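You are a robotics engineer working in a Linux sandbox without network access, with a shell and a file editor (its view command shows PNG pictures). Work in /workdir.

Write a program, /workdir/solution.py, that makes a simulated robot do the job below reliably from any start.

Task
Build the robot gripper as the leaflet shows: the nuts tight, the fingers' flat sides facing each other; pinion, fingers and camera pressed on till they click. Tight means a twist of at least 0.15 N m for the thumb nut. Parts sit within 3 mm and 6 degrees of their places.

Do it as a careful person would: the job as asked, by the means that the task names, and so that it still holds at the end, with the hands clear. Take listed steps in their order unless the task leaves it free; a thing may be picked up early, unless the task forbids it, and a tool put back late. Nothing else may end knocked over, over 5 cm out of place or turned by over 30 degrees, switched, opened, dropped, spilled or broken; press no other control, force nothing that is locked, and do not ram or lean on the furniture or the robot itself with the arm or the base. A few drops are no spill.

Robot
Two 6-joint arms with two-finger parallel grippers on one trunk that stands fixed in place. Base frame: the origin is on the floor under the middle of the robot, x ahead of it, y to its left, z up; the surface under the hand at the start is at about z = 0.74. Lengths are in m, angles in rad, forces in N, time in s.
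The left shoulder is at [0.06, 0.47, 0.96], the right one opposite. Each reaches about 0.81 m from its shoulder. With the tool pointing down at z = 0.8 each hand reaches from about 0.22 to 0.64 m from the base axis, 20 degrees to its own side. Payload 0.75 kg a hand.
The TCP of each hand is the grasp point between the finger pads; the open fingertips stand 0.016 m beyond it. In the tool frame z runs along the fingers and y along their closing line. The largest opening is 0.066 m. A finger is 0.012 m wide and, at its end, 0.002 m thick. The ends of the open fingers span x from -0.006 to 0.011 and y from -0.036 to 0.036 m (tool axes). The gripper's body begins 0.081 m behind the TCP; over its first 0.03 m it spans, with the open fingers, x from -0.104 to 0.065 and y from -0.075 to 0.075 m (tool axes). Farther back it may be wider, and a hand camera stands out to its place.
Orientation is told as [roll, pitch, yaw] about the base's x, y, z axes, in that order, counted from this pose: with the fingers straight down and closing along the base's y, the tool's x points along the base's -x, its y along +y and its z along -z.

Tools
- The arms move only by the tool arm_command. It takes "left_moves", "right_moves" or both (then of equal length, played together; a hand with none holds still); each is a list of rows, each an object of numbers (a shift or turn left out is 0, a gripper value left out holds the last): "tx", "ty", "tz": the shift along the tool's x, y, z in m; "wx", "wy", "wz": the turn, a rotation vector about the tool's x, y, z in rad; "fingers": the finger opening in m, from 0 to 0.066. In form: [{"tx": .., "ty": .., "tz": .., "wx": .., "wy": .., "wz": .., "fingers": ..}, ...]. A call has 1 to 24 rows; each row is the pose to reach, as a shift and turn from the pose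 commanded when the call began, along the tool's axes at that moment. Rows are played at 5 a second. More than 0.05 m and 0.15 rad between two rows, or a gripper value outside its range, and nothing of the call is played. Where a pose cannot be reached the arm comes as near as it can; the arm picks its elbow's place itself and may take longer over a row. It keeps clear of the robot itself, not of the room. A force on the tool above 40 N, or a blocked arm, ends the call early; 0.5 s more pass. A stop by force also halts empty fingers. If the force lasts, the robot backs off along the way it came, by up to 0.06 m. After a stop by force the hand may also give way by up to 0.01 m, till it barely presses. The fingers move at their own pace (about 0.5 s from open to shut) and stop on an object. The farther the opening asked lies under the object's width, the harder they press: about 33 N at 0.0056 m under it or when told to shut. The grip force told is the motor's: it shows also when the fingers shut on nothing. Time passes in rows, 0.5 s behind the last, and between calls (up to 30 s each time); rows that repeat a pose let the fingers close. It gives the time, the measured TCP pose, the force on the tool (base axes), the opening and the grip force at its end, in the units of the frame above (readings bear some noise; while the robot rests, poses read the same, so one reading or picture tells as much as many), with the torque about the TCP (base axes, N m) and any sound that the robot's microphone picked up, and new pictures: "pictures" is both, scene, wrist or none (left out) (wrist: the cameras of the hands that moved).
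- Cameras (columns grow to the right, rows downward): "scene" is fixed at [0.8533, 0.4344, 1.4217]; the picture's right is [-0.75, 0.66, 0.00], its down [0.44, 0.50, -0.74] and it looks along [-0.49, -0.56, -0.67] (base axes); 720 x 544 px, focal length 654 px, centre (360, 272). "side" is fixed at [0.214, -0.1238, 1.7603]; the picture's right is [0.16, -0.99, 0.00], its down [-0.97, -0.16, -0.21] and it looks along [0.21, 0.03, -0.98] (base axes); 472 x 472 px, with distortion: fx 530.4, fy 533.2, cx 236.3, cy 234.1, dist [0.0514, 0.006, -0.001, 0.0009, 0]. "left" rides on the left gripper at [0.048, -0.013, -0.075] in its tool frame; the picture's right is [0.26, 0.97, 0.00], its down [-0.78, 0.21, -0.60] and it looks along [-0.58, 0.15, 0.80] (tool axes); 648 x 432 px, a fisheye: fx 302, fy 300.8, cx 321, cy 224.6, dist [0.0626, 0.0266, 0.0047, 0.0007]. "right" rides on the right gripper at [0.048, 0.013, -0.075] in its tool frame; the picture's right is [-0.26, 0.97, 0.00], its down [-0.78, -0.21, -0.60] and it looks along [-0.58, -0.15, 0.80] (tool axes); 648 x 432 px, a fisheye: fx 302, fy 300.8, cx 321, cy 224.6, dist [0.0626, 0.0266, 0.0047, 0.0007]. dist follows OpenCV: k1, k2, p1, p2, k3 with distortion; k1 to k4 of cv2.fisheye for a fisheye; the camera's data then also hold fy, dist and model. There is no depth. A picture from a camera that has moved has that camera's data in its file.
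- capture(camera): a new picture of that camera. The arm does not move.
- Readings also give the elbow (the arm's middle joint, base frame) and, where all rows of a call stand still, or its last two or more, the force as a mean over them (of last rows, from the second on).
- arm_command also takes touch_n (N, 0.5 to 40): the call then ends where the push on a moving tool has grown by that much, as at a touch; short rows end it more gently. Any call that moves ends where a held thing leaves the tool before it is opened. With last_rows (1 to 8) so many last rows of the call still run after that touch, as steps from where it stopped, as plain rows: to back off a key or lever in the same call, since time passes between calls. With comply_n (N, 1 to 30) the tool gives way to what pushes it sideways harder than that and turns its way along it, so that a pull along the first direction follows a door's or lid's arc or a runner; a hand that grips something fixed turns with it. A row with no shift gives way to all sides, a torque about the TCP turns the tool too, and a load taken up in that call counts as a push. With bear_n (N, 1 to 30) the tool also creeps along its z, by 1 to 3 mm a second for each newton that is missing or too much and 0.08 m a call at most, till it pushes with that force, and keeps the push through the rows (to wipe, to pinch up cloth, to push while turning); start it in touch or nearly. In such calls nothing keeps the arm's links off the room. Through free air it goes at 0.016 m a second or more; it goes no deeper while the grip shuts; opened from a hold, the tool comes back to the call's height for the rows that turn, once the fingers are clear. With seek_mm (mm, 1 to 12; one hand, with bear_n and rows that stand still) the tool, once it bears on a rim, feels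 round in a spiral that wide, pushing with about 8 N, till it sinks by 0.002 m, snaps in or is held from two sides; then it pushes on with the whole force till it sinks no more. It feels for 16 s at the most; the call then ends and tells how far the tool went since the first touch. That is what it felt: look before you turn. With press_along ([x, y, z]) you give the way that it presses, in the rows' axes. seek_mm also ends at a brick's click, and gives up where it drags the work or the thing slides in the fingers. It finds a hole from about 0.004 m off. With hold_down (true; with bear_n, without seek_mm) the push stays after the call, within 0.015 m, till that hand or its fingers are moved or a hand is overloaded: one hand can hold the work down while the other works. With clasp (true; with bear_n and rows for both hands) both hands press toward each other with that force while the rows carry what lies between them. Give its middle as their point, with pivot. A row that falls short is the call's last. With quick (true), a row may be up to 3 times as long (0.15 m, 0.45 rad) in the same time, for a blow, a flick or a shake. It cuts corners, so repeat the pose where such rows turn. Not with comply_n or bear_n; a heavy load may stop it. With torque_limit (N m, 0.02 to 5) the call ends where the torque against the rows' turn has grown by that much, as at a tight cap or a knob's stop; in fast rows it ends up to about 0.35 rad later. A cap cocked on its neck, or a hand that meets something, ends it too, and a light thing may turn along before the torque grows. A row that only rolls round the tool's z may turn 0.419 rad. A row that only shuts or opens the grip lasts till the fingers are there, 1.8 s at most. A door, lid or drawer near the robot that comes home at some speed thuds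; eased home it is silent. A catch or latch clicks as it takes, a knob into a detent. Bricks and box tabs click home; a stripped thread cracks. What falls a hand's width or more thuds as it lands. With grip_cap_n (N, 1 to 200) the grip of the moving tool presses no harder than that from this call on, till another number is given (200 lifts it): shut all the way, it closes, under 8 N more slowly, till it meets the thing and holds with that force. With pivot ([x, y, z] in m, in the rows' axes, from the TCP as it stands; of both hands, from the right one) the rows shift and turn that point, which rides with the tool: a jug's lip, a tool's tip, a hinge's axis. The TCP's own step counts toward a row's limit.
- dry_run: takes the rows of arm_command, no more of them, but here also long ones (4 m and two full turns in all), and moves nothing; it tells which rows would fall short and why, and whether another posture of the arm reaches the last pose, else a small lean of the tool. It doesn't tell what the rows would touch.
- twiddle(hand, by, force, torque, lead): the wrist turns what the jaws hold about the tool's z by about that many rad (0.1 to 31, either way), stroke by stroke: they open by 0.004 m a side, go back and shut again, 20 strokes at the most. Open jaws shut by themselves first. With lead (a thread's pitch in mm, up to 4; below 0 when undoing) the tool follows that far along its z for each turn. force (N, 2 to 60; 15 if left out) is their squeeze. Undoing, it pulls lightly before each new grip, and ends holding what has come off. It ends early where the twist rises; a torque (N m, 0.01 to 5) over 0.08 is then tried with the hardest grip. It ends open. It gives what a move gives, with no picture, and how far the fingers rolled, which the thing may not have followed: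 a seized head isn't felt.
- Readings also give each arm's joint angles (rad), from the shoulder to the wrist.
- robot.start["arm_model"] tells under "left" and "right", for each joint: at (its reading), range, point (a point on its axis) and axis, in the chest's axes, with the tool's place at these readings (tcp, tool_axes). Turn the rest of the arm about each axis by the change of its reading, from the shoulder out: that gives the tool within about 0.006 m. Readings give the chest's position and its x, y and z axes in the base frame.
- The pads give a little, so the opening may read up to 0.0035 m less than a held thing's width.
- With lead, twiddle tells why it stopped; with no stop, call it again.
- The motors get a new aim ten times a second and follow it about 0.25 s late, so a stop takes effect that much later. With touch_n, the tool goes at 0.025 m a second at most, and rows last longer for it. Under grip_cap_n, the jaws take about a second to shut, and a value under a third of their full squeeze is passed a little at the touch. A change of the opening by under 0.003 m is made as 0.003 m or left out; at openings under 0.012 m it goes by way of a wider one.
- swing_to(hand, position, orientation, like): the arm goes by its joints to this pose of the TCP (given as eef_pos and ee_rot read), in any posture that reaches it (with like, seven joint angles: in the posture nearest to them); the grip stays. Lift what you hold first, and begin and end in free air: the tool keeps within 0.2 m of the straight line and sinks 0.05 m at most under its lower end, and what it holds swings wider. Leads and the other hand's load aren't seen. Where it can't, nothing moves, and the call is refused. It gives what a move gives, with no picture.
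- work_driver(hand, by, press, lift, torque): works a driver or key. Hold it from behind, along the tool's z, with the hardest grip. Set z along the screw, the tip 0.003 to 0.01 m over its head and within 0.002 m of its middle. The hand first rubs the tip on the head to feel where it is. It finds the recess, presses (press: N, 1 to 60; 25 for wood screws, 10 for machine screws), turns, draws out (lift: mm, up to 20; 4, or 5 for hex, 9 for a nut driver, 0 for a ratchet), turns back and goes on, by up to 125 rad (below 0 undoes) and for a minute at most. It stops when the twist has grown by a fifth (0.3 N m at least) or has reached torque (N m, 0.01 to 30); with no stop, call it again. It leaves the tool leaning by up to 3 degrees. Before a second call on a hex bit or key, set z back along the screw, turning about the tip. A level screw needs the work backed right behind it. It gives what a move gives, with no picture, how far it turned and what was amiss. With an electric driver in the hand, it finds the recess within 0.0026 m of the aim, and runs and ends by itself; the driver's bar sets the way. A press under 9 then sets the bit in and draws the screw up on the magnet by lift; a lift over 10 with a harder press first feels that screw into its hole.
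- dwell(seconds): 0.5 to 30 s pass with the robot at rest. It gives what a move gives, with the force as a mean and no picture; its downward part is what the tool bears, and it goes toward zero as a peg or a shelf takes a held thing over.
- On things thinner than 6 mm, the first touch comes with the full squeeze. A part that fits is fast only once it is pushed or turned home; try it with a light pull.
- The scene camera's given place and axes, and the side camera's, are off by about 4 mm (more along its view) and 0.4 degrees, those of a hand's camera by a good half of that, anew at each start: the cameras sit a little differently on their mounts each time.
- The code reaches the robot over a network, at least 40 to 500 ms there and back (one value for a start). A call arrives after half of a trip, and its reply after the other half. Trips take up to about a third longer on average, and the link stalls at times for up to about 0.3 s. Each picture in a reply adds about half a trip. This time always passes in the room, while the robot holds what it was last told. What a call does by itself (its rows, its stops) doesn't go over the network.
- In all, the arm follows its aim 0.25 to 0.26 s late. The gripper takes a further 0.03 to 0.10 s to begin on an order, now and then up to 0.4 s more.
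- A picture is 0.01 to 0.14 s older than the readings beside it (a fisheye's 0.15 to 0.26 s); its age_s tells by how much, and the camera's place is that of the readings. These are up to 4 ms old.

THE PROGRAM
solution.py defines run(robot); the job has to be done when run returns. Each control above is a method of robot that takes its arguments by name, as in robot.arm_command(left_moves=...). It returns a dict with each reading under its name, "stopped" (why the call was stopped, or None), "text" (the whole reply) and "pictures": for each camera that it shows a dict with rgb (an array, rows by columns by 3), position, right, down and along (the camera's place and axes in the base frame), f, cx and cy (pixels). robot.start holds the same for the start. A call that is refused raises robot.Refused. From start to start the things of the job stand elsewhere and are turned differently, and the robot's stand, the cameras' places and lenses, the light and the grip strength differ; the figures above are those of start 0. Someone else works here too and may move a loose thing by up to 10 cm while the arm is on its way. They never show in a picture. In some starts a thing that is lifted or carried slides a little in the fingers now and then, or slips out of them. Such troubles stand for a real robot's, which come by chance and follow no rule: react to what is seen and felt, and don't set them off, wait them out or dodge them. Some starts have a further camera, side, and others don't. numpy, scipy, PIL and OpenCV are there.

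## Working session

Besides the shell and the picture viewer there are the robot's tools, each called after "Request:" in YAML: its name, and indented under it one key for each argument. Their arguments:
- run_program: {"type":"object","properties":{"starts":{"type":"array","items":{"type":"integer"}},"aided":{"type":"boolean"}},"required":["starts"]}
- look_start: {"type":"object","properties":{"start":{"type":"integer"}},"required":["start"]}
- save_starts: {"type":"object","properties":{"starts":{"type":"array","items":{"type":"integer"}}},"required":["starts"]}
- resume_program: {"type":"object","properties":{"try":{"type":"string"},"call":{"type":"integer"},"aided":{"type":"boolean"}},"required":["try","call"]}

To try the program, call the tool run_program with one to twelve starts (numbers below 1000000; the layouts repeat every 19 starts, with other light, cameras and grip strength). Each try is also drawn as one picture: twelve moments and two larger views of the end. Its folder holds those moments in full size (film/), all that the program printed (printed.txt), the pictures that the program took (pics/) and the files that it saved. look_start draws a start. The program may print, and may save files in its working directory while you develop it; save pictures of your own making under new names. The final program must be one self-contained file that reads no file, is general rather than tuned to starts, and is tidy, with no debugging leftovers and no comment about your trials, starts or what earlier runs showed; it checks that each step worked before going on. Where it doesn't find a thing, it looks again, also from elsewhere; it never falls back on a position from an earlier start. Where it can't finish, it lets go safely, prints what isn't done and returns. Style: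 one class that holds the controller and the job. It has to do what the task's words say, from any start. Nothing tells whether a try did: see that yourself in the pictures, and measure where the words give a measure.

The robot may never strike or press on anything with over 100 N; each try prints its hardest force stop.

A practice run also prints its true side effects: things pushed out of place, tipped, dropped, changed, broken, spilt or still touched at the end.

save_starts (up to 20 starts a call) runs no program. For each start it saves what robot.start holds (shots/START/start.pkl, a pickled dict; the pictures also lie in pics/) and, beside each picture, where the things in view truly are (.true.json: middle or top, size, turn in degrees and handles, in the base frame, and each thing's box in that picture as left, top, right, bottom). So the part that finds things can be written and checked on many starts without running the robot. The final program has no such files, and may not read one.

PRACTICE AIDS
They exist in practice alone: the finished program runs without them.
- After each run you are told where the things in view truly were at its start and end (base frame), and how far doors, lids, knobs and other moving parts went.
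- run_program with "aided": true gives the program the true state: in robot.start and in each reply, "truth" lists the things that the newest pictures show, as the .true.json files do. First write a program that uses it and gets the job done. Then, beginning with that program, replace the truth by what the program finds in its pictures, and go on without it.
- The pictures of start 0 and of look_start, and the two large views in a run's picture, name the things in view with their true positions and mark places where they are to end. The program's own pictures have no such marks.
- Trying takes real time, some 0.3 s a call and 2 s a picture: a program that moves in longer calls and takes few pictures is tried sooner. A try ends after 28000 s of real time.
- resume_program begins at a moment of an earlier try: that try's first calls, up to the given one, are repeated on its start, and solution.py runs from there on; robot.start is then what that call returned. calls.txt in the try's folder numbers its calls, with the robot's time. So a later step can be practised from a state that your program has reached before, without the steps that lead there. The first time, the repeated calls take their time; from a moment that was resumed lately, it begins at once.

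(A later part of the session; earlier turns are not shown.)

```bash
cd /workdir; cat src/c_arm.py; cat src/e_core.py
```

```text
from b_vision import *


# ---------------------------------------------------------------- the arm

UPPER_ARM, FOREARM, HAND = 0.30594, 0.3, 0.1998
FLANGE = np.array([[0, 0, 1], [0, 1, 0], [-1, 0, 0]], float)
DOWN = np.diag([-1.0, 1.0, -1.0])
WIDEST = 0.066
BENCH_EDGE = np.array([0.135, 0, -0.09])
PADS = np.array([2.5, 0, 12]) * MM
ARM_SAG, HAND_SAG = np.array([[0, 0.04, 0.032, 0, 0, 0], [0, 0.002, 0, 0.008, 0.0065, 0]])
FRICTION, LOAD_FRICTION = np.array([[0.0024, 0, 0.007, 0.003, 0.0033, 0.0027], [0, 0.029, 0, 0, 0, 0]])
STIFFNESS = np.array([50, 265, 227, 78, 40, 10.0])


def spins(axis, angles):
    """Rotation matrices about a coordinate axis for an array of angles."""
    i, j = (axis + 1) % 3, (axis + 2) % 3
    R = np.zeros(np.shape(angles) + (3, 3))
    R[..., axis, axis] = 1
    R[..., i, i] = R[..., j, j] = np.cos(angles)
    R[..., j, i] = np.sin(angles)
    R[..., i, j] = -R[..., j, i]
    return R


def forward(shoulder, q):
    """Tool poses for joint angles (..., 6)."""
    upper = spins(2, q[..., 0]) @ spins(1, q[..., 1])
    fore = upper @ spins(1, q[..., 2])
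    hand = fore @ spins(0, q[..., 3]) @ spins(1, q[..., 4]) @ spins(0, q[..., 5])
    M = np.zeros(q.shape[:-1] + (4, 4))
    M[..., :3, :3] = hand @ FLANGE
    M[..., :3, 3] = shoulder + UPPER_ARM * upper[..., 0] + FOREARM * fore[..., 0] + HAND * hand[..., 0]
    M[..., 3, 3] = 1
    return M


def backward(shoulder, M):
    """Joint angles for tool poses (..., 4, 4); beyond its reach the arm comes out straight."""
    w = M[..., :3, 3] - HAND * M[..., :3, 2] - shoulder
    d = np.linalg.norm(w, axis=-1)
    waist = np.arctan2(w[..., 1], w[..., 0])
    elbow = np.arccos(np.clip((d * d - UPPER_ARM ** 2 - FOREARM ** 2) / (2 * UPPER_ARM * FOREARM), -1, 1))
    lift = -np.arcsin(w[..., 2] / d) - np.arctan2(FOREARM * np.sin(elbow), UPPER_ARM + FOREARM * np.cos(elbow))
    W = spins(1, -lift - elbow) @ spins(2, -waist) @ M[..., :3, :3] @ FLANGE.T
    return np.stack([waist, lift, elbow, np.arctan2(W[..., 1, 0], -W[..., 2, 0]),
                     np.arccos(np.clip(W[..., 0, 0], -1, 1)), np.arctan2(W[..., 0, 1], W[..., 0, 2])], -1)


def jacobian(shoulder, q, point):
    """Shift of a point that rides with the tool, and the tool's turn, per radian of each joint."""
    M = forward(shoulder, q + np.vstack([np.zeros(6), 1e-6 * np.eye(6)]))
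    D = (M[1:] @ inverse(M[0]) - np.eye(4)) * 1e6
    return np.vstack([(D @ np.r_[point, 1])[:, :3].T, D[:, 2, 1], D[:, 0, 2], D[:, 1, 0]])


def leads(arm, q):
    """How far the commands have to lead the joints in a posture: against the arm's weight, and against friction."""
    J = jacobian(arm.shoulder, q, move(forward(arm.shoulder, q), (0, 0, -HAND)))
    hand = np.cross(J[3:].T, forward(arm.shoulder, q)[:3, 2])[:, 2]
    return ARM_SAG * J[2] + HAND_SAG * hand, FRICTION + LOAD_FRICTION * np.abs(J[2] + 0.1 * hand)


def strain(arm, q):
    """A cost of postures that grows toward the arm's limits and is infinite beyond them."""
    elbow, bend, rolls = q[..., 2], q[..., 4], np.abs(q - arm.zero)[..., [3, 5]]
    allowed = ((elbow > 0.3) & (elbow < 2.6) & (bend > 0.2) & (bend < 2.0) & (rolls[..., 0] < 2.0)
               & (rolls[..., 1] < 2.92) & (np.abs(q[..., 0]) < 1.6) & (q[..., 1] - arm.zero[1] < -0.17))
    cost = sum(np.maximum(0, excess) ** 2 for excess in (
        (0.7 - elbow) * 2.5, (0.55 - elbow) * 7, (0.6 - bend) * 2.5, rolls[..., 1] - 2.5))
    return np.where(allowed, cost, np.inf)


def read_pose(reply, name):
    return pose(Rotation.from_euler('xyz', reply[name + '_ee_rot']).as_matrix() @ DOWN, reply[name + '_eef_pos'])


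JAW = make_shape([(outline(-21, 20, 5.4, 24, -38), outline(-1.7, 7.8, 0, 2, 16.3)),
                  (outline(-26, 28, 6.6, 27, -47), outline(-21, 21.5, 5.4, 26, -38)),
                  (outline(-29, 26, 7.5, 28, -60), outline(-26, 28, 6.6, 27, -47)),
                  block(-30, 20, 7.5, 28, -81, -60)], step=2)
PALM = make_shape([block(-32, 32, -75, 75, -130, -81), block(30, 65, -35, 35, -130, -78),
                   (outline(-112, -30, -26, 26, -130), outline(-104, -30, -26, 26, -92)),
                   block(-28, 28, -30, 30, -225, -130)], step=8)
JAW_EDGES = (np.array([[(-2.05, 0.11, 16.6), (-23.08, 5.89, -42.53)], [(-1.23, -0.04, 17.3), (5.06, 0.12, 17.64)],
                       [(7.77, 2.14, 18.47), (16.78, 19.98, -24.94)], [(2.03, 2.06, -0.98), (8.7, 5.53, -35.36)],
                       [(8.68, 6.01, -40.6), (14.56, 7.1, -47.03)], [(-5.43, 7.29, -54.61), (12.2, 7.73, -54.46)],
                       [(0.2, 2.4, -4.48), (-15.78, 6.73, -49.56)]]) + (0.15, 0, -1.15)) * MM


def jaw_poses(opening):
    return [pose(np.diag([1.0, s, 1.0]), [0, s * opening / 2, 0]) for s in (1, -1)]


def fit_mount(views, told):
    """The hand camera's pose in the tool's axes, from the edges of the open fingers in its pictures."""
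    along = np.linspace(0, 1, 14)[:, None, None]
    line = (JAW_EDGES[:, 0] * (1 - along) + JAW_EDGES[:, 1] * along).transpose(1, 0, 2).reshape(-1, 3)
    way = np.repeat(unit(JAW_EDGES[:, 1] - JAW_EDGES[:, 0]), 14, 0)
    points = np.vstack([move(N, line) for N in jaw_poses(WIDEST)])
    tangents = np.vstack([way @ N[:3, :3].T for N in jaw_poses(WIDEST)])
    edge, prior = np.arange(len(points)) // 14, np.diag(1 / np.repeat([0.003, 0.003], 3) ** 2)
    best = None
    for guess in itertools.product((0, 0.004, -0.004), repeat=3):
        x = np.r_[guess, 0, 0, 0]
        for sigma in (10, 7, 5, 4, 3, 2, 1.5, 1, 1):
            back = inverse(told @ twist(x))
            P, known, pull, support = move(back, points), prior.copy(), -prior @ x, 0
            for view in views:
                px, normal, gain = edge_lines(view, P, tangents @ back[:3, :3].T)
                offset, weight = edge_offsets(view, px, normal, edge, sigma)
                weight = (weight ** (4 if sigma > 3 else 1)) * in_picture(view, P)[1] / (1 + (offset / (0.6 * sigma)) ** 2)
                J = -np.hstack([gain, np.cross(P, gain)])
                known += J.T @ (J * weight[:, None]) / len(views)
                pull += J.T @ (weight * offset) / len(views)
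                support += weight.mean() / len(views)
            x = x + np.linalg.solve(known, pull)
        if best is None or support > best.support:
            best = Rec(pose=told @ twist(x), known=known, support=support)
    return best
from d_kit import *


class Trouble(Exception):
    """A step did not work out and has to be taken again."""


class Core:

    def __init__(self, robot):
        self.robot = robot
        self.kit = make_kit()
        self.base_shape, self.base_red = base_shape()
        self.fixtures = fixture_shapes()
        self.base = None
        self.parts = []
        self.sounds, self.trouble = '', None
        self.decoys = []
        self.rng = np.random.default_rng(0)
        self.steps = steps_of_leaflet()
        start, self.arms = robot.start, []
        for name, side in (('right', -1), ('left', 1)):
            read = read_pose(start, name)
            self.arms.append(Rec(
                name=name, side=side, aim=read, anchored=False, zero=np.zeros(6), load=None, parked=False, gain=np.ones(3, np.float32),
                shoulder=np.add(start['chest position'], start['arm_model'][name]['point'][1]),
                mount=inverse(read) @ place_of(start['pictures'][name]), lens=lens_of(start['pictures'][name]),
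                picture_size=np.shape(start['pictures'][name]['rgb'])[:2]))
        self.take_readings(start)

    # ------------------------------------------------------------ moving

    def take_readings(self, reply):
        self.reply = reply
        for arm in self.arms:
            arm.read = read_pose(reply, arm.name)
            arm.q = backward(arm.shoulder, arm.read) + arm.zero
            arm.tool = forward(arm.shoulder, arm.q)
            arm.opening = reply[arm.name + '_opening']
            arm.force = np.array(reply[arm.name + '_ft_force'])

    def anchor(self, arm):
        """Tell the arm to rest where it is; after that its commanded pose is known exactly."""
        aim = forward(arm.shoulder, arm.q - arm.zero + leads(arm, arm.q)[0])
        angles = Rotation.from_matrix(aim[:3, :3] @ DOWN.T).as_euler('xyz')
        try:
            self.take_readings(self.robot.swing_to(hand=arm.name, position=aim[:3, 3].tolist(), orientation=angles.tolist(),
                                                   like=self.reply[arm.name + '_joint angles']))
            arm.anchored = not self.reply['stopped']
        except self.robot.Refused:
            arm.anchored = False
        arm.aim = aim if arm.anchored else arm.read
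        self.note('anchor', arm)

    def lag(self, arm):
        """How far each joint's command lies ahead of the joint."""
        return backward(arm.shoulder, arm.aim) + arm.zero - arm.q

    def send(self, arm, aims, fingers=None, **options):
        """Command these joint angles, one a row; gives the reason if the robot stopped short."""
        aims = np.array(aims) - arm.zero
        aims[:, 2] = np.maximum(aims[:, 2], 0.15)
        poses = [arm.aim]
        for M in forward(arm.shoulder, aims):
            last, step = poses[-1], twist_of(inverse(poses[-1]) @ M)
            n = int(max(np.linalg.norm(step[:3]) / 0.048, np.linalg.norm(step[3:]) / 0.145)) + 1
            poses += [last @ twist(step * i / n) for i in range(1, n)] + [M]
        del poses[0]
        while poses:
            back = inverse(arm.aim)
            chunk = list(itertools.takewhile(lambda M: angle_of(back @ M) < 3, poses[:24]))
            del poses[:len(chunk)]
            rows = [dict(zip(('tx', 'ty', 'tz', 'wx', 'wy', 'wz'), map(float, twist_of(back @ M)))) for M in chunk]
            if fingers is not None:
                rows[0]['fingers'] = float(np.clip(fingers, 0, WIDEST))
            wanted = {key: value for key, value in options.items() if not poses or key != 'pictures'}
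            self.take_readings(self.robot.arm_command(**{arm.name + '_moves': rows}, **wanted))
            self.sounds += self.reply['text']
            arm.aim = chunk[-1]
            stopped = self.reply['stopped'] or ('a row fell short' if 'short by' in self.reply['text'] else None)
            if stopped:
                self.anchor(arm)
            if arm.load and arm.opening < 0.3 * arm.load.width:
                self.lose_load(arm)
            if stopped:
                return stopped
        return None

    def lose_load(self, arm):
        name, arm.load = arm.load.kind.name, None
        raise Trouble(f'the {name} slipped out of the fingers')

    def drive(self, arm, aims, **options):
        """Command joint angles on a move that should run to its end."""
        stopped = self.send(arm, aims, **options)
        if stopped:
            raise Trouble(f'the {arm.name} arm was stopped: {stopped}')

    def aims_along(self, arm, path, rest=0):
        """The commands that take the joints through a path, leading each by what friction and sag hold it back."""
        q, (sag, friction), aims = arm.q, leads(arm, arm.q), []
        drag = np.clip(self.lag(arm) - sag, -friction, friction)
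        for goal in path:
            sag, friction = leads(arm, goal)
            drag = drag + (friction * np.sign(goal - q) - drag) * np.minimum(1, np.abs(goal - q) / 0.002)
            aims.append(goal + sag + drag)
            q = goal
        return aims + aims[-1:] * rest

    def follow(self, arm, path, rest=0, **options):
        self.drive(arm, self.aims_along(arm, path, rest), **options)

    def relax(self, arm, **options):
        """Take all push off the hand."""
        self.drive(arm, [arm.q + leads(arm, arm.q)[0]] * 2, **options)

    def straight(self, arm, start, goal, pace):
        """Joint angles along a straight line of the tool, at most pace metres apart."""
        way, spin = goal[:3, 3] - start[:3, 3], turn_vector(goal[:3, :3] @ start[:3, :3].T)
        n = max(2, int(max(np.linalg.norm(way), np.linalg.norm(spin) * 0.2) / pace) + 1)
        poses = [pose(turn(spin * s) @ start[:3, :3], start[:3, 3] + way * s) for s in np.arange(1, n + 1) / n]
        return list(backward(arm.shoulder, np.array(poses)))

    def glide(self, arm, goal, pace=0.008, **options):
        self.follow(arm, self.straight(arm, arm.tool, goal, pace), **options)

    def work_fingers(self, arm, opening, **options):
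        """Open or shut the fingers while the arm stays as it is commanded."""
        self.drive(arm, [arm.q + self.lag(arm)], fingers=opening, **options)

    def raised(self, arm, tool, height):
        """A tool pose lifted by a height, and drawn in as far as the arm's reach asks."""
        wrist = tool[:3, 3] - HAND * tool[:3, 2] - arm.shoulder
        reach = max(np.linalg.norm(wrist), 0.598)
        out = min(np.hypot(*wrist[:2]), np.sqrt(reach ** 2 - (wrist[2] + height) ** 2))
        return shift(np.r_[unit(wrist[:2]) * out - wrist[:2], height]) @ tool

    def sweep(self, arm, a, b):
        """Joint angles on a gently starting and ending move between two postures."""
        share = np.linspace(0, 1, 41)
        poses = forward(arm.shoulder, a + (b - a) * share[:, None])
        steps = [max(np.linalg.norm(B[:3, 3] - A[:3, 3]) / 0.04, angle_of(A[:3, :3].T @ B[:3, :3]) / 0.135)
                 for A, B in zip(poses, poses[1:])]
        length = np.r_[0, np.cumsum(steps) + 1e-9 * np.arange(1, 41)]
        n = int(length[-1]) + 3
        paces = np.minimum(1, 0.4 * np.minimum(np.arange(1, n + 1), np.arange(n, 0, -1)))
        return [a + (b - a) * s for s in np.interp(np.cumsum(paces) / paces.sum() * length[-1], length, share)]

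    def travel(self, arm, goal, fingers=None, rest=0, **options):
        """Bring the tool to a pose by the lowest way that clears everything."""
        if not arm.parked:
            self.make_room(arm)
        if not arm.anchored:
            self.anchor(arm)
        things, opening = self.obstacles(), arm.opening if fingers is None else fingers
        ends = [self.clearance(arm, M, opening, things) for M in (arm.tool, goal)]
        for height in (0, 0.015, 0.03, 0.05, 0.07, 0.1, 0.13, 0.17):
            level = min(arm.tool[2, 3], goal[2, 3]) + height
            above = [self.raised(arm, M, max(level - M[2, 3], min(height, 0.03) * (gap < 0.012)))
                     for M, gap in zip((arm.tool, goal), ends)]
            middle = self.sweep(arm, *backward(arm.shoulder, np.array(above)))
            checked = np.vstack([middle, (np.array(middle[1:]) + middle[:-1]) / 2])
            if all(self.clearance(arm, M, opening, things) > 0.011 for M in forward(arm.shoulder, checked)):
                break
        rise, sink = [self.straight(arm, A, B, 0.02) if abs(A[2, 3] - B[2, 3]) > MM else []
                      for A, B in ((arm.tool, above[0]), (above[1], goal))]
        self.follow(arm, rise + middle + sink, rest, fingers=fingers, **options)

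    def make_room(self, arm):
        """Park the other arm at its own side."""
        for other in self.arms:
            if other is not arm and not other.parked:
                self.park(other)

    def park(self, arm):
        arm.parked = True
        self.travel(arm, pose(DOWN, arm.shoulder + (0.26, -0.04 * arm.side, 0.02)))

    def use(self, arm):
        self.make_room(arm)
        arm.parked = False
        return arm

    # ------------------------------------------------------------ what is in the way

    def obstacles(self, without=None):
        things = [(part.kind.shape, part.pose) for part in self.parts if part is not without]
        fixed = (self.base_shape, self.fixtures.rails, self.fixtures.socket, self.fixtures.pegs)
        return things + [(shape, self.base) for shape in fixed if self.base is not None]

    def floor_under(self, points):
        """The height of the mat, or beside it of the table, under points."""
        if self.base is None:
            return np.full(np.shape(points)[:-1], MAT_TOP)
        local = (np.asarray(points)[..., :2] - self.base[:2, 3]) @ self.base[:2, :2]
        on_mat = ((local > MAT_LOW) & (local < MAT_HIGH)).all(-1)
        return self.base[2, 3] - MAT_THICKNESS * ~on_mat

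    def room_above_table(self, points):
        """How far points stay from the table, from the robot's own bench and from the leaflet."""
        bench = (points - self.arms[0].shoulder - BENCH_EDGE)[..., ::2].max(-1)
        room = np.minimum(points[..., 2] - self.floor_under(points), bench)
        if self.base is not None:
            room = np.minimum(room, before_leaflet(move(inverse(self.base), points)))
        return room.min(-1)

    def clearance(self, arm, tool, opening, things, loaded=True, dip=0):
        """The least distance of the hand, and of what it holds, from the table and from these things."""
        bodies = [(JAW, tool @ N) for N in jaw_poses(opening)] + [(PALM, tool)]
        if loaded and arm.load:
            bodies.append((arm.load.kind.shape, tool @ arm.load.hold))
        least = min(0.02, *(self.room_above_table(move(M, shape.corners)) + dip for shape, M in bodies))
        spheres = np.array([[*move(B, b.middle), b.radius] for b, B in things]).reshape(-1, 4)
        for a, A in bodies:
            middles = (spheres[:, :3] - A[:3, 3]) @ A[:3, :3]
            apart = np.linalg.norm(middles - np.clip(middles, a.low, a.high), axis=1) - spheres[:, 3]
            for k in np.flatnonzero(apart < least):
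                least = min(least, distance_between(a, A, *things[k], max(least, MM)))
        return least

    # ------------------------------------------------------------ looking

    def hand_view(self, arm, picture=None):
        """The hand camera's picture, with its true place, its colours balanced and the fingers masked."""
        view = make_view(picture or self.reply['pictures'][arm.name])
        view.arm, view.read, view.opening = arm, arm.read, arm.opening
        self.settle_view(view)
        self.balance(view, arm.gain)
        arm.gain = view.gain
        return view

    def settle_view(self, view):
        arm = view.arm
        view.tool = forward(arm.shoulder, backward(arm.shoulder, view.read) + arm.zero)
        view.camera = view.tool @ arm.mount
        view.covers = [(JAW, inverse(arm.mount) @ N, 0.7 * MM) for N in jaw_poses(view.opening)]

    def balance(self, view, fallback):
        """Scale the colours so that the mat has its usual one."""
        view.gain = fallback
        if self.base is not None:
            grid = np.stack([*np.meshgrid(*np.linspace(MAT_LOW, MAT_HIGH, 50).T), np.zeros((50, 50))], -1)
            rgb, free = self.pixels_at(view, move(self.base, grid))
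            rgb = rgb[free & (rgb.min(-1) > 50) & (rgb[..., 2] > 1.03 * rgb[..., 0]) & (rgb[..., 2] < 2 * rgb[..., 0])]
            if len(rgb) > 30:
                view.gain = MAT_COLOUR / np.median(rgb, axis=0)

    def pixels_at(self, view, grid):
        """The picture's colours at a grid of points, and which of them are in sight."""
        points = move(inverse(view.camera), grid)
        px, free = in_picture(view, points)
        for shape, N, margin in view.covers:
            back = inverse(N)
            free[free] = ~blocked(shape, back[:3, 3], move(back, points[free]), -2 * margin)
        return sample(view.image, px), free

    def look_from(self, arm, tool, **options):
        self.travel(self.use(arm), tool, rest=1, pictures='wrist', **options)
        return self.hand_view(arm)

    def look_again(self, arm):
        self.work_fingers(arm, None, pictures='wrist')
        return self.hand_view(arm)

    def viewpoints(self, arm, target, distance, ray, leans=(0, 0.2, 0.4, 0.6), sways=(0,)):
        """Reachable tool poses whose camera sees a target along a ray of the tool's axes, with their costs."""
        out = unit((target - arm.shoulder) * (1, 1, 0))
        poses, costs = [], []
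        for lean, sway, yaw in itertools.product(leans, sways, np.arange(24) * np.pi / 12):
            R = turn(np.cross(out, UP) * lean + out * sway) @ rot_z(yaw) @ DOWN
            poses.append(pose(R, target - R @ (unit(ray) * distance + arm.mount[:3, 3])))
            costs.append(lean ** 2 + sway ** 2 + 4 * max(0, (R @ unit(ray))[2] + 0.75))
        q = backward(arm.shoulder, np.array(poses))
        costs = costs + strain(arm, q) + 0.1 * np.abs(q - arm.q)[:, 5]
        return [(costs[i], poses[i]) for i in np.argsort(costs) if np.isfinite(costs[i])]

    def is_roomy(self, arm, tool, gap=0.015):
        return self.clearance(arm, tool, WIDEST, self.obstacles()) > gap

    # ------------------------------------------------------------ the base and the arms' true geometry

    def red_spots(self, view):
        """Places on the table, largest first, where a picture shows enough red to be the base."""
        xs, ys = np.arange(0.2, 0.66, 0.002), np.arange(-0.45, 0.45, 0.002)
        grid = np.stack([*np.meshgrid(xs, ys), np.full((len(ys), len(xs)), MAT_TOP + 0.008)], -1)
        rgb, free = self.pixels_at(view, grid)
        mask = cv2.morphologyEx(((likeness(rgb, 'red') > 0.5) & free).astype(np.uint8), cv2.MORPH_OPEN, np.ones((3, 3)))
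        count, _, stats, middles = cv2.connectedComponentsWithStats(mask)
        spots = [(stats[i, 4], np.array([xs[0] + 0.002 * middles[i, 0], ys[0] + 0.002 * middles[i, 1], MAT_TOP]))
                 for i in range(1, count) if stats[i, 4] > 700]
        return [spot for _, spot in sorted(spots, key=lambda item: -item[0])]

    def base_candidates(self):
        """Where the base may be: by the fixed cameras first, then by the hands' from several places."""
        for arm in self.arms:
            self.park(arm)
        for camera in ('scene', 'side'):
            if camera in self.robot.start['pictures']:
                yield from self.red_spots(make_view(self.robot.capture(camera=camera)['pictures'][camera]))[:2]
        for arm, y in itertools.product(self.arms, (0.1, 0.25)):
            yield from self.red_spots(self.look_from(arm, pose(DOWN, (0.42, y * arm.side, 0.95))))[:2]

    def sight_base(self, view, guess, slack):
        """The base's pose as one picture shows it, searched within some slack of a guess."""
        starts = [guess]
        if slack:
            half = 1.15 * self.base_red.radius
            patch = make_patch(view, view.camera, move(guess, self.base_red.middle), half + slack, int(80 * (1 + slack / half)))
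            turns = [guess @ pose(rot_z(a)) for a in np.linspace(-7, 7, 13) * slack]
            starts = [shift(way) @ M for _, M, way in match_outlines(patch, 'red', self.base_red, turns, 80)[:2]]
        sights, spread, fits = [(view, view.camera)], np.repeat([0.003 + slack / 3, 0.01 + slack * 2], 3), []
        for M in starts:
            if slack:
                M = fit([(self.base_red, np.eye(4))], M, sights, spread, (10, 8, 6, 6, 4, 3), 'red').pose
            fits.append(fit([(self.base_shape, np.eye(4))], M, sights, spread, (3, 2, 2, 1.5, 1, 1)))
        return max(fits, key=lambda found: found.support)

    def calibrate(self):
        """Find the base, and from views of it the zeros of both arms' joints and the places of their cameras."""
        sightings = []
        for spot in self.base_candidates():
            self.base = shift(spot)
            arms = sorted(self.arms, key=lambda arm: np.linalg.norm(arm.shoulder - spot))
            if all(self.calibrate_arm(arm, sightings) for arm in arms):
                return
            self.base, sightings = None, []
        raise Trouble('the base was not found')

    def calibrate_arm(self, arm, sightings):
        views, taken = [], []
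        for attempt in range(11):
            first = not any(s.arm is arm for s in sightings)
            target = move(self.base, (-0.008, 0, 0.015))
            choices = self.viewpoints(arm, target, 0.26 if first else 0.21, (-0.2, 0, 1), sways=(0, -0.35, 0.35))
            for i, (cost, M) in enumerate(choices):
                novelty = min([np.abs(backward(arm.shoulder, M) - q)[3:] @ (1, 1, 0.6) for q in taken], default=0)
                choices[i] = (cost - 2 * min(novelty, 1.0), M)
            tool = next(M for _, M in sorted(choices, key=lambda item: item[0])
                        if self.is_roomy(arm, M, 0.019) and M[2, 3] > MAT_TOP + 0.11)
            views.append(self.look_from(arm, tool, fingers=WIDEST))
            taken.append(arm.q)
            if attempt in (0, 2, 5):
                arm.by_fingers = fit_mount(views, inverse(arm.read) @ place_of(self.reply['pictures'][arm.name]))
                arm.mount = arm.by_fingers.pose
                self.settle_view(views[-1])
            found = self.sight_base(views[-1], self.base, 0.06 if first else 0.015)
            self.note('base', views[-1], found)
            if found.support > 0.35 and found.count > 400:
                sightings.append(Rec(arm=arm, q=arm.q - arm.zero, base=inverse(views[-1].camera) @ found.pose))
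                self.solve_geometry(sightings)
            elif attempt >= 2 and first:
                return False
            if sum(s.arm is arm for s in sightings) >= 7:
                break
        return True

    def solve_geometry(self, sightings):
        arms = [arm for arm in self.arms if any(s.arm is arm for s in sightings)]
        origin = self.base[:2, 3].copy()

        def unpack(x):
            base = pose(rot_z(x[3]), np.r_[origin + x[:2], MAT_TOP + x[2]])
            return base, [(arm, x[4 + 12 * k:10 + 12 * k], x[10 + 12 * k:16 + 12 * k]) for k, arm in enumerate(arms)]

        def misfit(x):
            base, unknowns = unpack(x)
            errors = [x[:4] / (0.02, 0.02, 0.001, 0.05)]
            for arm, zero, mount in unknowns:
                own = [s for s in sightings if s.arm is arm]
                D = inverse(base) @ forward(arm.shoulder, np.array([s.q for s in own]) + zero) @ (
                    arm.by_fingers.pose @ twist(mount)) @ np.array([s.base for s in own])
                errors += [D[:, :3, 3].ravel() / 0.0004, Rotation.from_matrix(D[:, :3, :3]).as_rotvec().ravel() / 0.002,
                           zero / (0.02, 0.01, 0.01, 0.05, 0.05, 0.05), np.linalg.cholesky(arm.by_fingers.known).T @ mount]
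            return np.concatenate(errors)

        x = np.concatenate([np.zeros(4)] + [np.r_[arm.zero, np.zeros(6)] for arm in arms])
        x = least_squares(misfit, least_squares(misfit, x, x_scale=0.01).x, loss='soft_l1', f_scale=2, x_scale=0.01).x
        self.base, unknowns = unpack(x)
        for arm, zero, mount in unknowns:
            arm.zero, arm.mount = zero, arm.by_fingers.pose @ twist(mount)
        self.take_readings(self.reply)
        self.note('geometry', x, misfit(x))

    def note(self, *what):
        pass
```

```bash
cd /workdir; cat src/h_hand.py; cat src/j_nut.py; cat src/k_job.py
```

```text
from g_plan import *


class Handler(Planner):

    # ------------------------------------------------------------ taking and putting down

    def come_down(self, arm, tool):
        """Move in along the fingers to a pose, and anew with a correction if the hand ends too far off."""
        correction = np.zeros(3)
        for attempt in range(3):
            goal = tool @ shift(correction)
            if attempt:
                self.glide(arm, goal @ shift((0, 0, -0.025)), rest=1)
            near = goal @ shift((0, 0, -0.007))
            self.follow(arm, self.straight(arm, arm.tool, near, 0.012) + self.straight(arm, near, goal, 0.0025))
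            error = move(inverse(tool) @ arm.tool, PADS) - PADS
            self.note('down', arm, tool)
            if not 2 * MM < np.linalg.norm(error) < 7 * MM:
                break
            correction = np.minimum(correction - 0.5 * error, (np.inf, np.inf, MM))
        return np.linalg.norm(error) < 4 * MM

    def grasp(self, part, plan):
        """Check the part from just above, close on it, lift it and see how it sits in the fingers."""
        arm, kind, things = self.use(plan.arm), part.kind, self.obstacles(part)
        grip, halfway = (nudged(plan.grip, np.r_[0, 0, 0, part.pose[2, :3] * plan.slant * share], move(plan.grip, PADS))
                         for share in (1, 0.5))
        width = plan.width + SLANT_WIDTH * abs(plan.slant)
        gap = next((gap for gap in (0.012, 0.008) if self.fits(kind, part.pose, grip, width, things, gap)), 0.004)
        view = self.look_from(arm, part.pose @ grip @ shift((0, 0, -0.035)), fingers=min(WIDEST, width + 2 * gap))
        seen = self.refit(view, kind, part.pose, (0.003, 0.003, 0.001, 0.03, 0.03, 0.001 if kind.round else 0.08), things)
        self.note('hover', view, seen, part)
        part.shunned.append((arm, plan.index))
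        if seen.score < 0.45:
            raise Trouble(f'the {kind.name} is not where it was seen')
        part.pose = seen.pose
        if not self.come_down(arm, part.pose @ grip):
            raise Trouble(f'the hand met something beside the {kind.name}')
        self.work_fingers(arm, 0)
        self.note('shut', arm, part.pose @ grip, plan)
        if not plan.width - 0.0055 < arm.opening < width + 0.001:
            raise Trouble(f'the fingers did not close on the {kind.name} as they should')
        lay = inverse(arm.tool) @ part.pose
        point, spin = move(lay @ plan.grip, PADS), turn_vector(turn_onto((lay @ plan.grip)[:3, 1], Y))
        holds = [nudged(lay, np.r_[0, -point[1], 0, spin * share], point) for share in (1, 0.5, 0)]
        arm.load = Rec(kind=kind, part=part, hold=holds[0], grip=halfway, width=plan.width, support=0.65, job=None)
        self.parts = [other for other in self.parts if other is not part]
        self.glide(arm, self.raised(arm, arm.tool, 0.035), rest=1, pictures='wrist')
        self.check_hold(arm, self.hand_view(arm), holds[1:] if np.linalg.norm(spin) > 0.1 else [])

    def check_hold(self, arm, view, guesses=()):
        """Measure how the part sits in the fingers; it may have slid or turned between them.

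        The picture tells a small part's distance poorly, so a change of that alone is not believed."""
        load, shape = arm.load, arm.load.kind.shape
        others = [(other, inverse(view.tool) @ M) for other, M in self.obstacles()]
        bodies, sights, spread = [(shape, np.eye(4))], [(view, arm.mount)], (0.002, 0.0003, 0.001, 0.01, 0.03, 0.01)
        fits = [fit(bodies, guess, sights, spread, (4, 3, 2, 1.5, 1, 1), None, others) for guess in [load.hold, *guesses]]
        if max(item.support for item in fits) < 0.8 * load.support:
            for x, z, a in itertools.product((0, -0.003, 0.003), (0, -0.004, 0.004), (0, -0.12, 0.12, -0.3, 0.3)):
                guess = nudged(load.hold, np.array([x, 0, z, 0, a, 0]), PADS)
                fits.append(fit(bodies, guess, sights, np.multiply(spread, 2), (7, 5, 3, 2, 1.5, 1, 1), None, others))
        found = max(fits, key=lambda item: item.support + 0.03 * (item is fits[0]) - 0.3 * angle_of(inverse(load.hold) @ item.pose)
                    + 0.4 * contrast(view, arm.mount, shape, item.pose, load.kind.colour).inside)
        self.note('hold', view, arm, found)
        middle = move(found.pose, shape.middle)
        slid, sight = middle - move(load.hold, shape.middle), unit(middle - arm.mount[:3, 3])
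        only_depth = load.job and shape.radius < 0.02 and np.linalg.norm(np.cross(slid, sight)) < 0.5 * MM
        load.hold, load.support = shift(-sight * (slid @ sight) * bool(only_depth)) @ found.pose, found.support
        if found.support < 0.25 or angle_of(load.hold @ load.grip) > 0.6:
            raise Trouble(f'the {load.kind.name} sits badly in the fingers')

    def put_down(self, arm, place):
        """Set the held part on the mat and leave it."""
        load = arm.load
        self.travel(arm, shift((0, 0, 0.015)) @ place @ inverse(load.hold), rest=1, pictures='wrist')
        if load.support > 0.25:
            self.check_hold(arm, self.hand_view(arm))
        self.glide(arm, shift((0, 0, -MM)) @ place @ inverse(load.hold), 0.003)
        self.let_go(arm, 0.004)

    def stow(self, arm):
        """Put the held part on a free spot of the mat, as nearly as it is held as it can rest."""
        load, kind, things, options = arm.load, arm.load.kind, self.obstacles(), []
        R = (arm.tool @ load.hold)[:3, :3]
        up = R @ kind.ups[np.argmax(kind.ups @ R[2])]
        for spot, a, rise in itertools.product(self.free_spots(load.part), np.arange(24) * np.pi / 12, (0, 0.004, 0.012)):
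            place = laid(kind.shape, rot_z(a) @ turn_onto(up, UP) @ R, spot[:2], self.base[2, 3] + rise)
            tool = place @ inverse(load.hold)
            options.append((min(strain(arm, backward(arm.shoulder, tool)), 99) + 300 * rise, place, tool))
        options.sort(key=lambda option: option[0])
        load.support = 0
        self.put_down(arm, next((place for _, place, tool in options if self.clearance(
            arm, tool, min(WIDEST, arm.opening + 0.01), things, False) > 0), options[0][1]))

    def let_go(self, arm, gap):
        load, opening = arm.load, max(arm.opening, arm.load.width)
        load.part.pose, arm.load = arm.tool @ load.hold, None
        self.parts.append(load.part)
        self.work_fingers(arm, min(WIDEST, opening + 2 * gap))
        self.glide(arm, arm.tool @ shift((0, 0, -0.03)))

    def pick_part(self, step):
        """A loose part for a step, just seen from near by."""
        kind = self.kit[step.name]
        for surveys in range(4):
            loose = [part for part in self.parts if part.kind is kind and not part.step]
            if loose and (surveys or not self.lacking(kind) and any(part.failures < 3 for part in loose)):
                part = min(loose, key=lambda part: part.failures + np.linalg.norm((part.pose - self.base @ step.place)[:3, 3]))
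                if self.inspect(part):
                    return part
                self.decoys.append((kind, move(part.pose, kind.shape.middle)))
            self.survey()
        raise Trouble(f'no {kind.name} was found')

    def carry(self, part, plan):
        """Take a part up and, unless the plan is to fit it, put it down on its new spot."""
        self.note('move', part, plan)
        self.grasp(part, plan)
        if plan.slant:
            self.stow(plan.arm)
            part.shunned = []
        elif not plan.final:
            self.put_down(plan.arm, plan.place)
            part.pose, part.shunned = plan.rest, []

    def fetch(self, step):
        """Bring a part into a hand that can fit it; gives that arm and the part's goal in the base's axes."""
        part = self.pick_part(step)
        part.failures += 1
        for _ in range(6):
            plan = self.plan(part, step)
            if plan is None and not self.clear_round(part):
                part.failures += 2
                raise Trouble(f'no grip takes the {step.name} to its place')
            if plan:
                self.carry(part, plan)
                if plan.final:
                    return plan.arm, inverse(self.base) @ shift(-UP * part.kind.drop) @ plan.place
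            if not self.inspect(part):
                break
        raise Trouble(f'the {step.name} could not be brought to hand')

    def last_step_for(self, part):
        return [step for step in self.steps if step.name == part.kind.name][-1]

    def put_aside(self, part):
        """Move a loose part to a free spot of the mat; tells whether a hand could get at it."""
        part.failures += 1
        if not self.inspect(part):
            self.survey()
            raise Trouble(f'the {part.kind.name} is not where it was seen')
        plan = self.plan(part, self.last_step_for(part), False)
        if plan:
            self.carry(part, plan)
            part.handy, part.failures = True, 0
        return bool(plan)

    def clear_round(self, part):
        """Move the nearest loose neighbour of a part away; tells whether there was one."""
        gaps = [(distance_between(part.kind.shape, part.pose, other.kind.shape, other.pose, 0.05), k)
                for k, other in enumerate(self.parts) if other is not part and not other.step]
        return any(self.put_aside(other) for other in [self.parts[k] for gap, k in sorted(gaps) if gap < 0.05])

    def bring_forward(self):
        """Move loose parts from behind the base to the front while the hands can still get at them."""
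        for part in [part for part in self.parts if not part.step and not part.handy and part.failures < 3]:
            part.handy = not self.gets_hemmed_in(part, self.last_step_for(part)) or self.put_aside(part)
from i_fit import *


class Nuts(Fitter):

    # ------------------------------------------------------------ the thumb nuts

    def can_turn_at(self, arm, tool, things, opening):
        q = backward(arm.shoulder, tool)
        return np.isfinite(strain(arm, q)) and q[2] > 0.55 and self.clearance(arm, tool, opening, things, False) > MM

    def arc(self, arm, tool, centre, things, opening, most):
        """Tool poses on a clockwise turn about an upright axis, as far as the hand can go."""
        poses = []
        while len(poses) < most:
            following = nudged(tool, np.r_[0, 0, 0, -UP * STROKE_STEP * (len(poses) + 1)], centre)
            if not self.can_turn_at(arm, following, things, opening):
                break
            poses.append(following)
        return poses

    def start_nut(self, arm, job):
        """Set a nut on its stud and turn it in a little; once the thread may have taken, it is not lifted again."""
        step, things = job.step, self.obstacles()
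        centre = move(self.base @ step.place, UP * step.depth)

        def merit(place):
            tool = self.base @ shift(UP * step.depth) @ place @ inverse(arm.load.hold)
            if not self.can_turn_at(arm, tool, things, NUT_OPENING):
                return -np.inf
            high = backward(arm.shoulder, shift(UP * 0.015) @ tool)
            return STROKE_STEP * len(self.arc(arm, tool, centre, things, NUT_OPENING, 14)) - 3 * strain(arm, high)

        job.place = job.goal = max([job.place] + list(step.place @ job.kind.alike), key=merit)
        off = self.approach(arm, job)
        job.caught = off[2] < step.depth + 0.0015 and np.hypot(*off[:2]) < 2 * MM
        while job.landings < 16:
            if not job.caught:
                off = self.land(arm, job, (0, 0), step.depth + 0.007, step.depth - 0.005)
            job.caught = np.hypot(*off[:2]) < 2.2 * MM
            if job.caught:
                start = shift(-job.base[:3, :3] @ (off[:3] - UP * (step.depth - 0.003))) @ arm.tool
                poses = [start] + self.arc(arm, start, (start @ arm.load.hold)[:3, 3], things, NUT_OPENING, 18)
                self.follow(arm, backward(arm.shoulder, np.array(poses)), rest=1, pictures='wrist')
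                off = self.observe(arm, job)
                self.note('started', job, off, len(poses) - 1)
                job.caught = np.hypot(*off[:2]) < 2.2 * MM
                if job.caught:
                    step.turned = STROKE_STEP * (len(poses) - 1)
                    self.relax(arm)
                    return self.leave(arm, job)
                self.follow(arm, backward(arm.shoulder, np.array(poses[::-1])))
        raise Trouble('the nut does not take on its stud')

    def best_stroke(self, centre, things):
        """The arm, and its first tool pose, for the longest turn of a nut whose middle is at a point."""
        options = []
        for arm, tilt in itertools.product(self.arms, (0, 0.2, -0.2, 0.35, -0.35, 0.5, -0.5, 0.65, -0.65, 0.8, -0.8)):
            if any(merit > 4.5 * (1 - 0.5 * abs(tilt)) for merit, _, _ in options):
                continue
            turns = [rot_z(-a) @ DOWN @ rot_y(tilt) for a in np.arange(0, 2 * np.pi, STROKE_STEP)]
            tools = [pose(R, centre - R @ PADS) for R in turns]
            free = [self.can_turn_at(arm, tool, things, NUT_OPENING) for tool in tools]
            for i, tool in enumerate(tools):
                if free[i] and not free[i - 1]:
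                    length = STROKE_STEP * ((free[i:] + free[:i]).index(False) - 1)
                    options.append((min(length, 4.5) * (1 - 0.5 * abs(tilt)) - 0.1 * arm.parked, arm, tool))
        if not options or max(merit for merit, _, _ in options) < 0.3:
            raise Trouble('no hand can turn the nut')
        return max(options, key=lambda option: option[0])[1:]

    def twist_felt(self, arm):
        """The clockwise twist that the hand puts on what it holds, by how far its last joint trails the command."""
        return STIFFNESS[5] * (self.lag(arm)[5] - FRICTION[5]) / -arm.tool[2, 2]

    def tighten(self, step):
        """Turn a nut that has taken on its stud down, stroke by stroke, till it holds a firm twist."""
        nut, things = step.part, self.obstacles(step.part)
        arm, first = self.best_stroke(move(self.base @ step.place, UP * (NUT_GRIP + 0.003)), things)
        first = inverse(self.base @ step.place @ shift(UP * (NUT_GRIP + 0.003))) @ first
        view = self.look_from(arm, self.base @ step.place @ shift(UP * 0.03) @ first @ shift((0, 0, -0.015)), fingers=NUT_OPENING)
        base, poses, most = self.sight_assembly(view, self.base), [], step.turned + 12 * 2 * np.pi
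        if not self.sight_part(view, base, nut)[0]:
            self.confirm(step, [])
            self.travel(self.use(arm), view.tool, fingers=NUT_OPENING)
        base = shift(move(base, step.place[:3, 3]) - move(self.base, step.place[:3, 3])) @ self.base
        while step.turned < most:
            seat = base @ shift(nut.place[:3, 3] + UP * NUT_GRIP)
            if poses:
                back = [M for M in poses[::-1] if angle_of(M @ inverse(poses[0])) > STROKE_STEP / 2]
                self.follow(arm, backward(arm.shoulder, np.array(back + [seat @ first] * 2)))
            elif not self.come_down(arm, seat @ first):
                raise Trouble('the hand met something beside the nut')
            self.work_fingers(arm, 0)
            if not NUT_HELD[0] < arm.opening < NUT_HELD[1]:
                raise Trouble('the fingers did not close on the nut as they should')
            poses = [seat @ first] + self.arc(arm, seat @ first, seat[:3, 3], things, NUT_OPENING, 40)
            done, tight = self.stroke(arm, poses, step.turned / (2 * np.pi))
            step.turned += STROKE_STEP * done
            self.set_place(nut, UP * max(0, NUT_RUN - 0.9 * PITCH * step.turned / (2 * np.pi)))
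            self.note('stroke', step, arm, done, len(poses), tight)
            self.relax(arm)
            self.work_fingers(arm, NUT_OPENING)
            if tight:
                self.glide(arm, arm.tool @ shift((0, 0, -0.035)), rest=1, pictures='wrist')
                return self.check_nut(step, self.hand_view(arm))
            poses = poses[:round(done) + 1]
        raise Trouble('the nut does not get tight')

    def check_nut(self, step, view):
        """A nut that takes a firm twist is tight only if it has come down on the keeper."""
        known = step.part.place[2, 3] - step.part.goal[2, 3]
        self.set_place(step.part, np.zeros(3))
        if not self.check_part(step.part, [view]) and (known > 2 * MM or step.doubts < 2):
            step.doubts += 1
            self.set_place(step.part, UP * max(known, 2 * MM))
            raise Trouble('the nut has not come down')

    def stroke(self, arm, poses, turns):
        """Turn a gripped nut, which has had so many turns, through some tool poses; gives the steps made and whether it is tight.

        Where the twist rises the hand creeps on and feels it; near the thread's end some of the way is kept for that."""
        path = backward(arm.shoulder, shift(-UP * 0.003) @ np.array(poses))
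        path = np.array([np.interp(np.arange(5 * len(path) - 4) / 5, np.arange(len(path)), angles) for angles in path.T]).T
        near_end = (turns + len(poses) * STROKE_STEP / (2 * np.pi)) * PITCH > NUT_RUN - 0.8 * MM and len(poses) > 6
        needed = max(0.15, TIGHT - 0.05 * max(0, turns - NUT_RUN / PITCH - 0.5))
        done, end = 0, len(path) - 1 - 15 * near_end
        while done + 5 <= end:
            stopped = self.send(arm, self.aims_along(arm, path[done + 5:end + 1:5], rest=1), torque_limit=0.16)
            done = max(done, int(np.argmin(np.abs(path - arm.q) @ (1, 1, 1, 1, 1, 5)))) if stopped else end - (end - done) % 5
            self.note('turned', arm, stopped, self.twist_felt(arm))
            if arm.opening < NUT_HELD[0]:
                raise Trouble('the nut slipped out of the fingers')
            if stopped or near_end and self.twist_felt(arm) > 0.11:
                for done in range(done + 2, min(done + 17, len(path)), 2):
                    self.follow(arm, path[done - 1:done + 1], rest=1)
                    self.note('creep', arm, done, self.twist_felt(arm))
                    if self.twist_felt(arm) > needed:
                        return done / 5, True
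        return done / 5, False
from j_nut import *


class Job(Nuts):

    # ------------------------------------------------------------ the job

    def recover(self):
        """Get the hands clear and empty after a step went wrong."""
        for arm in self.arms:
            job = arm.load and arm.load.job
            if job and (job.caught or self.has_clicked(job)):
                self.leave(arm, job)
            elif arm.load and np.linalg.norm((arm.tool @ arm.load.hold - arm.load.part.pose)[:3, 3]) < 0.008:
                self.let_go(arm, 0.004)
            elif arm.load:
                arm.load.job = None
                self.glide(arm, self.raised(arm, arm.tool, 0.035))
                self.stow(arm)
            elif not arm.parked:
                self.work_fingers(arm, min(WIDEST, arm.opening + 0.012))
                self.glide(arm, self.raised(arm, arm.tool @ shift((0, 0, -0.025)), 0.01))

    def persist(self, action, *arguments):
        """Try something till it works, with the hands cleared after each failure."""
        for attempt in range(10):
            try:
                if attempt:
                    self.recover()
                action(*arguments)
                return True
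            except (Trouble, self.robot.Refused, ValueError, IndexError, StopIteration, cv2.error) as trouble:
                self.note('trouble', trouble)
                self.trouble = trouble
        return False

    def take_step(self, step):
        if not step.part:
            self.bring_forward()
            self.fit_part(step)
        if step.name == 'nut':
            self.tighten(step)
        for slider in (-1, 1):
            self.align_slider(slider, WORKING_PLAY)
        step.done = True

    def review(self):
        """Look once more at the parts that could still have come off or slid, and put them right."""
        for step in self.steps:
            if step.name in ('pad', 'finger') and step.done:
                self.confirm(step, [])
                self.align_slider(step.slider, FINAL_PLAY)

    def build(self):
        while not all(step.done for step in self.steps):
            step = next(step for step in self.steps if not step.done)
            if not self.persist(self.take_step, step):
                return False
            self.note('done', step)
            if all(step.done for step in self.steps) and not self.persist(self.review):
                return False
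        return True

    def withdraw(self):
        for arm in self.arms:
            if not arm.parked or arm.load:
                self.park(arm)

    def run(self):
        built = self.persist(self.calibrate) and self.persist(self.survey)
        self.note('ready')
        self.finish(built and self.build())

    def finish(self, built):
        if not built:
            left = ', '.join(step.name for step in self.steps if not step.done) or 'the last check'
            print(f'Not done: {left} ({self.trouble}).')
            self.persist(self.recover)
        self.persist(self.withdraw)
```

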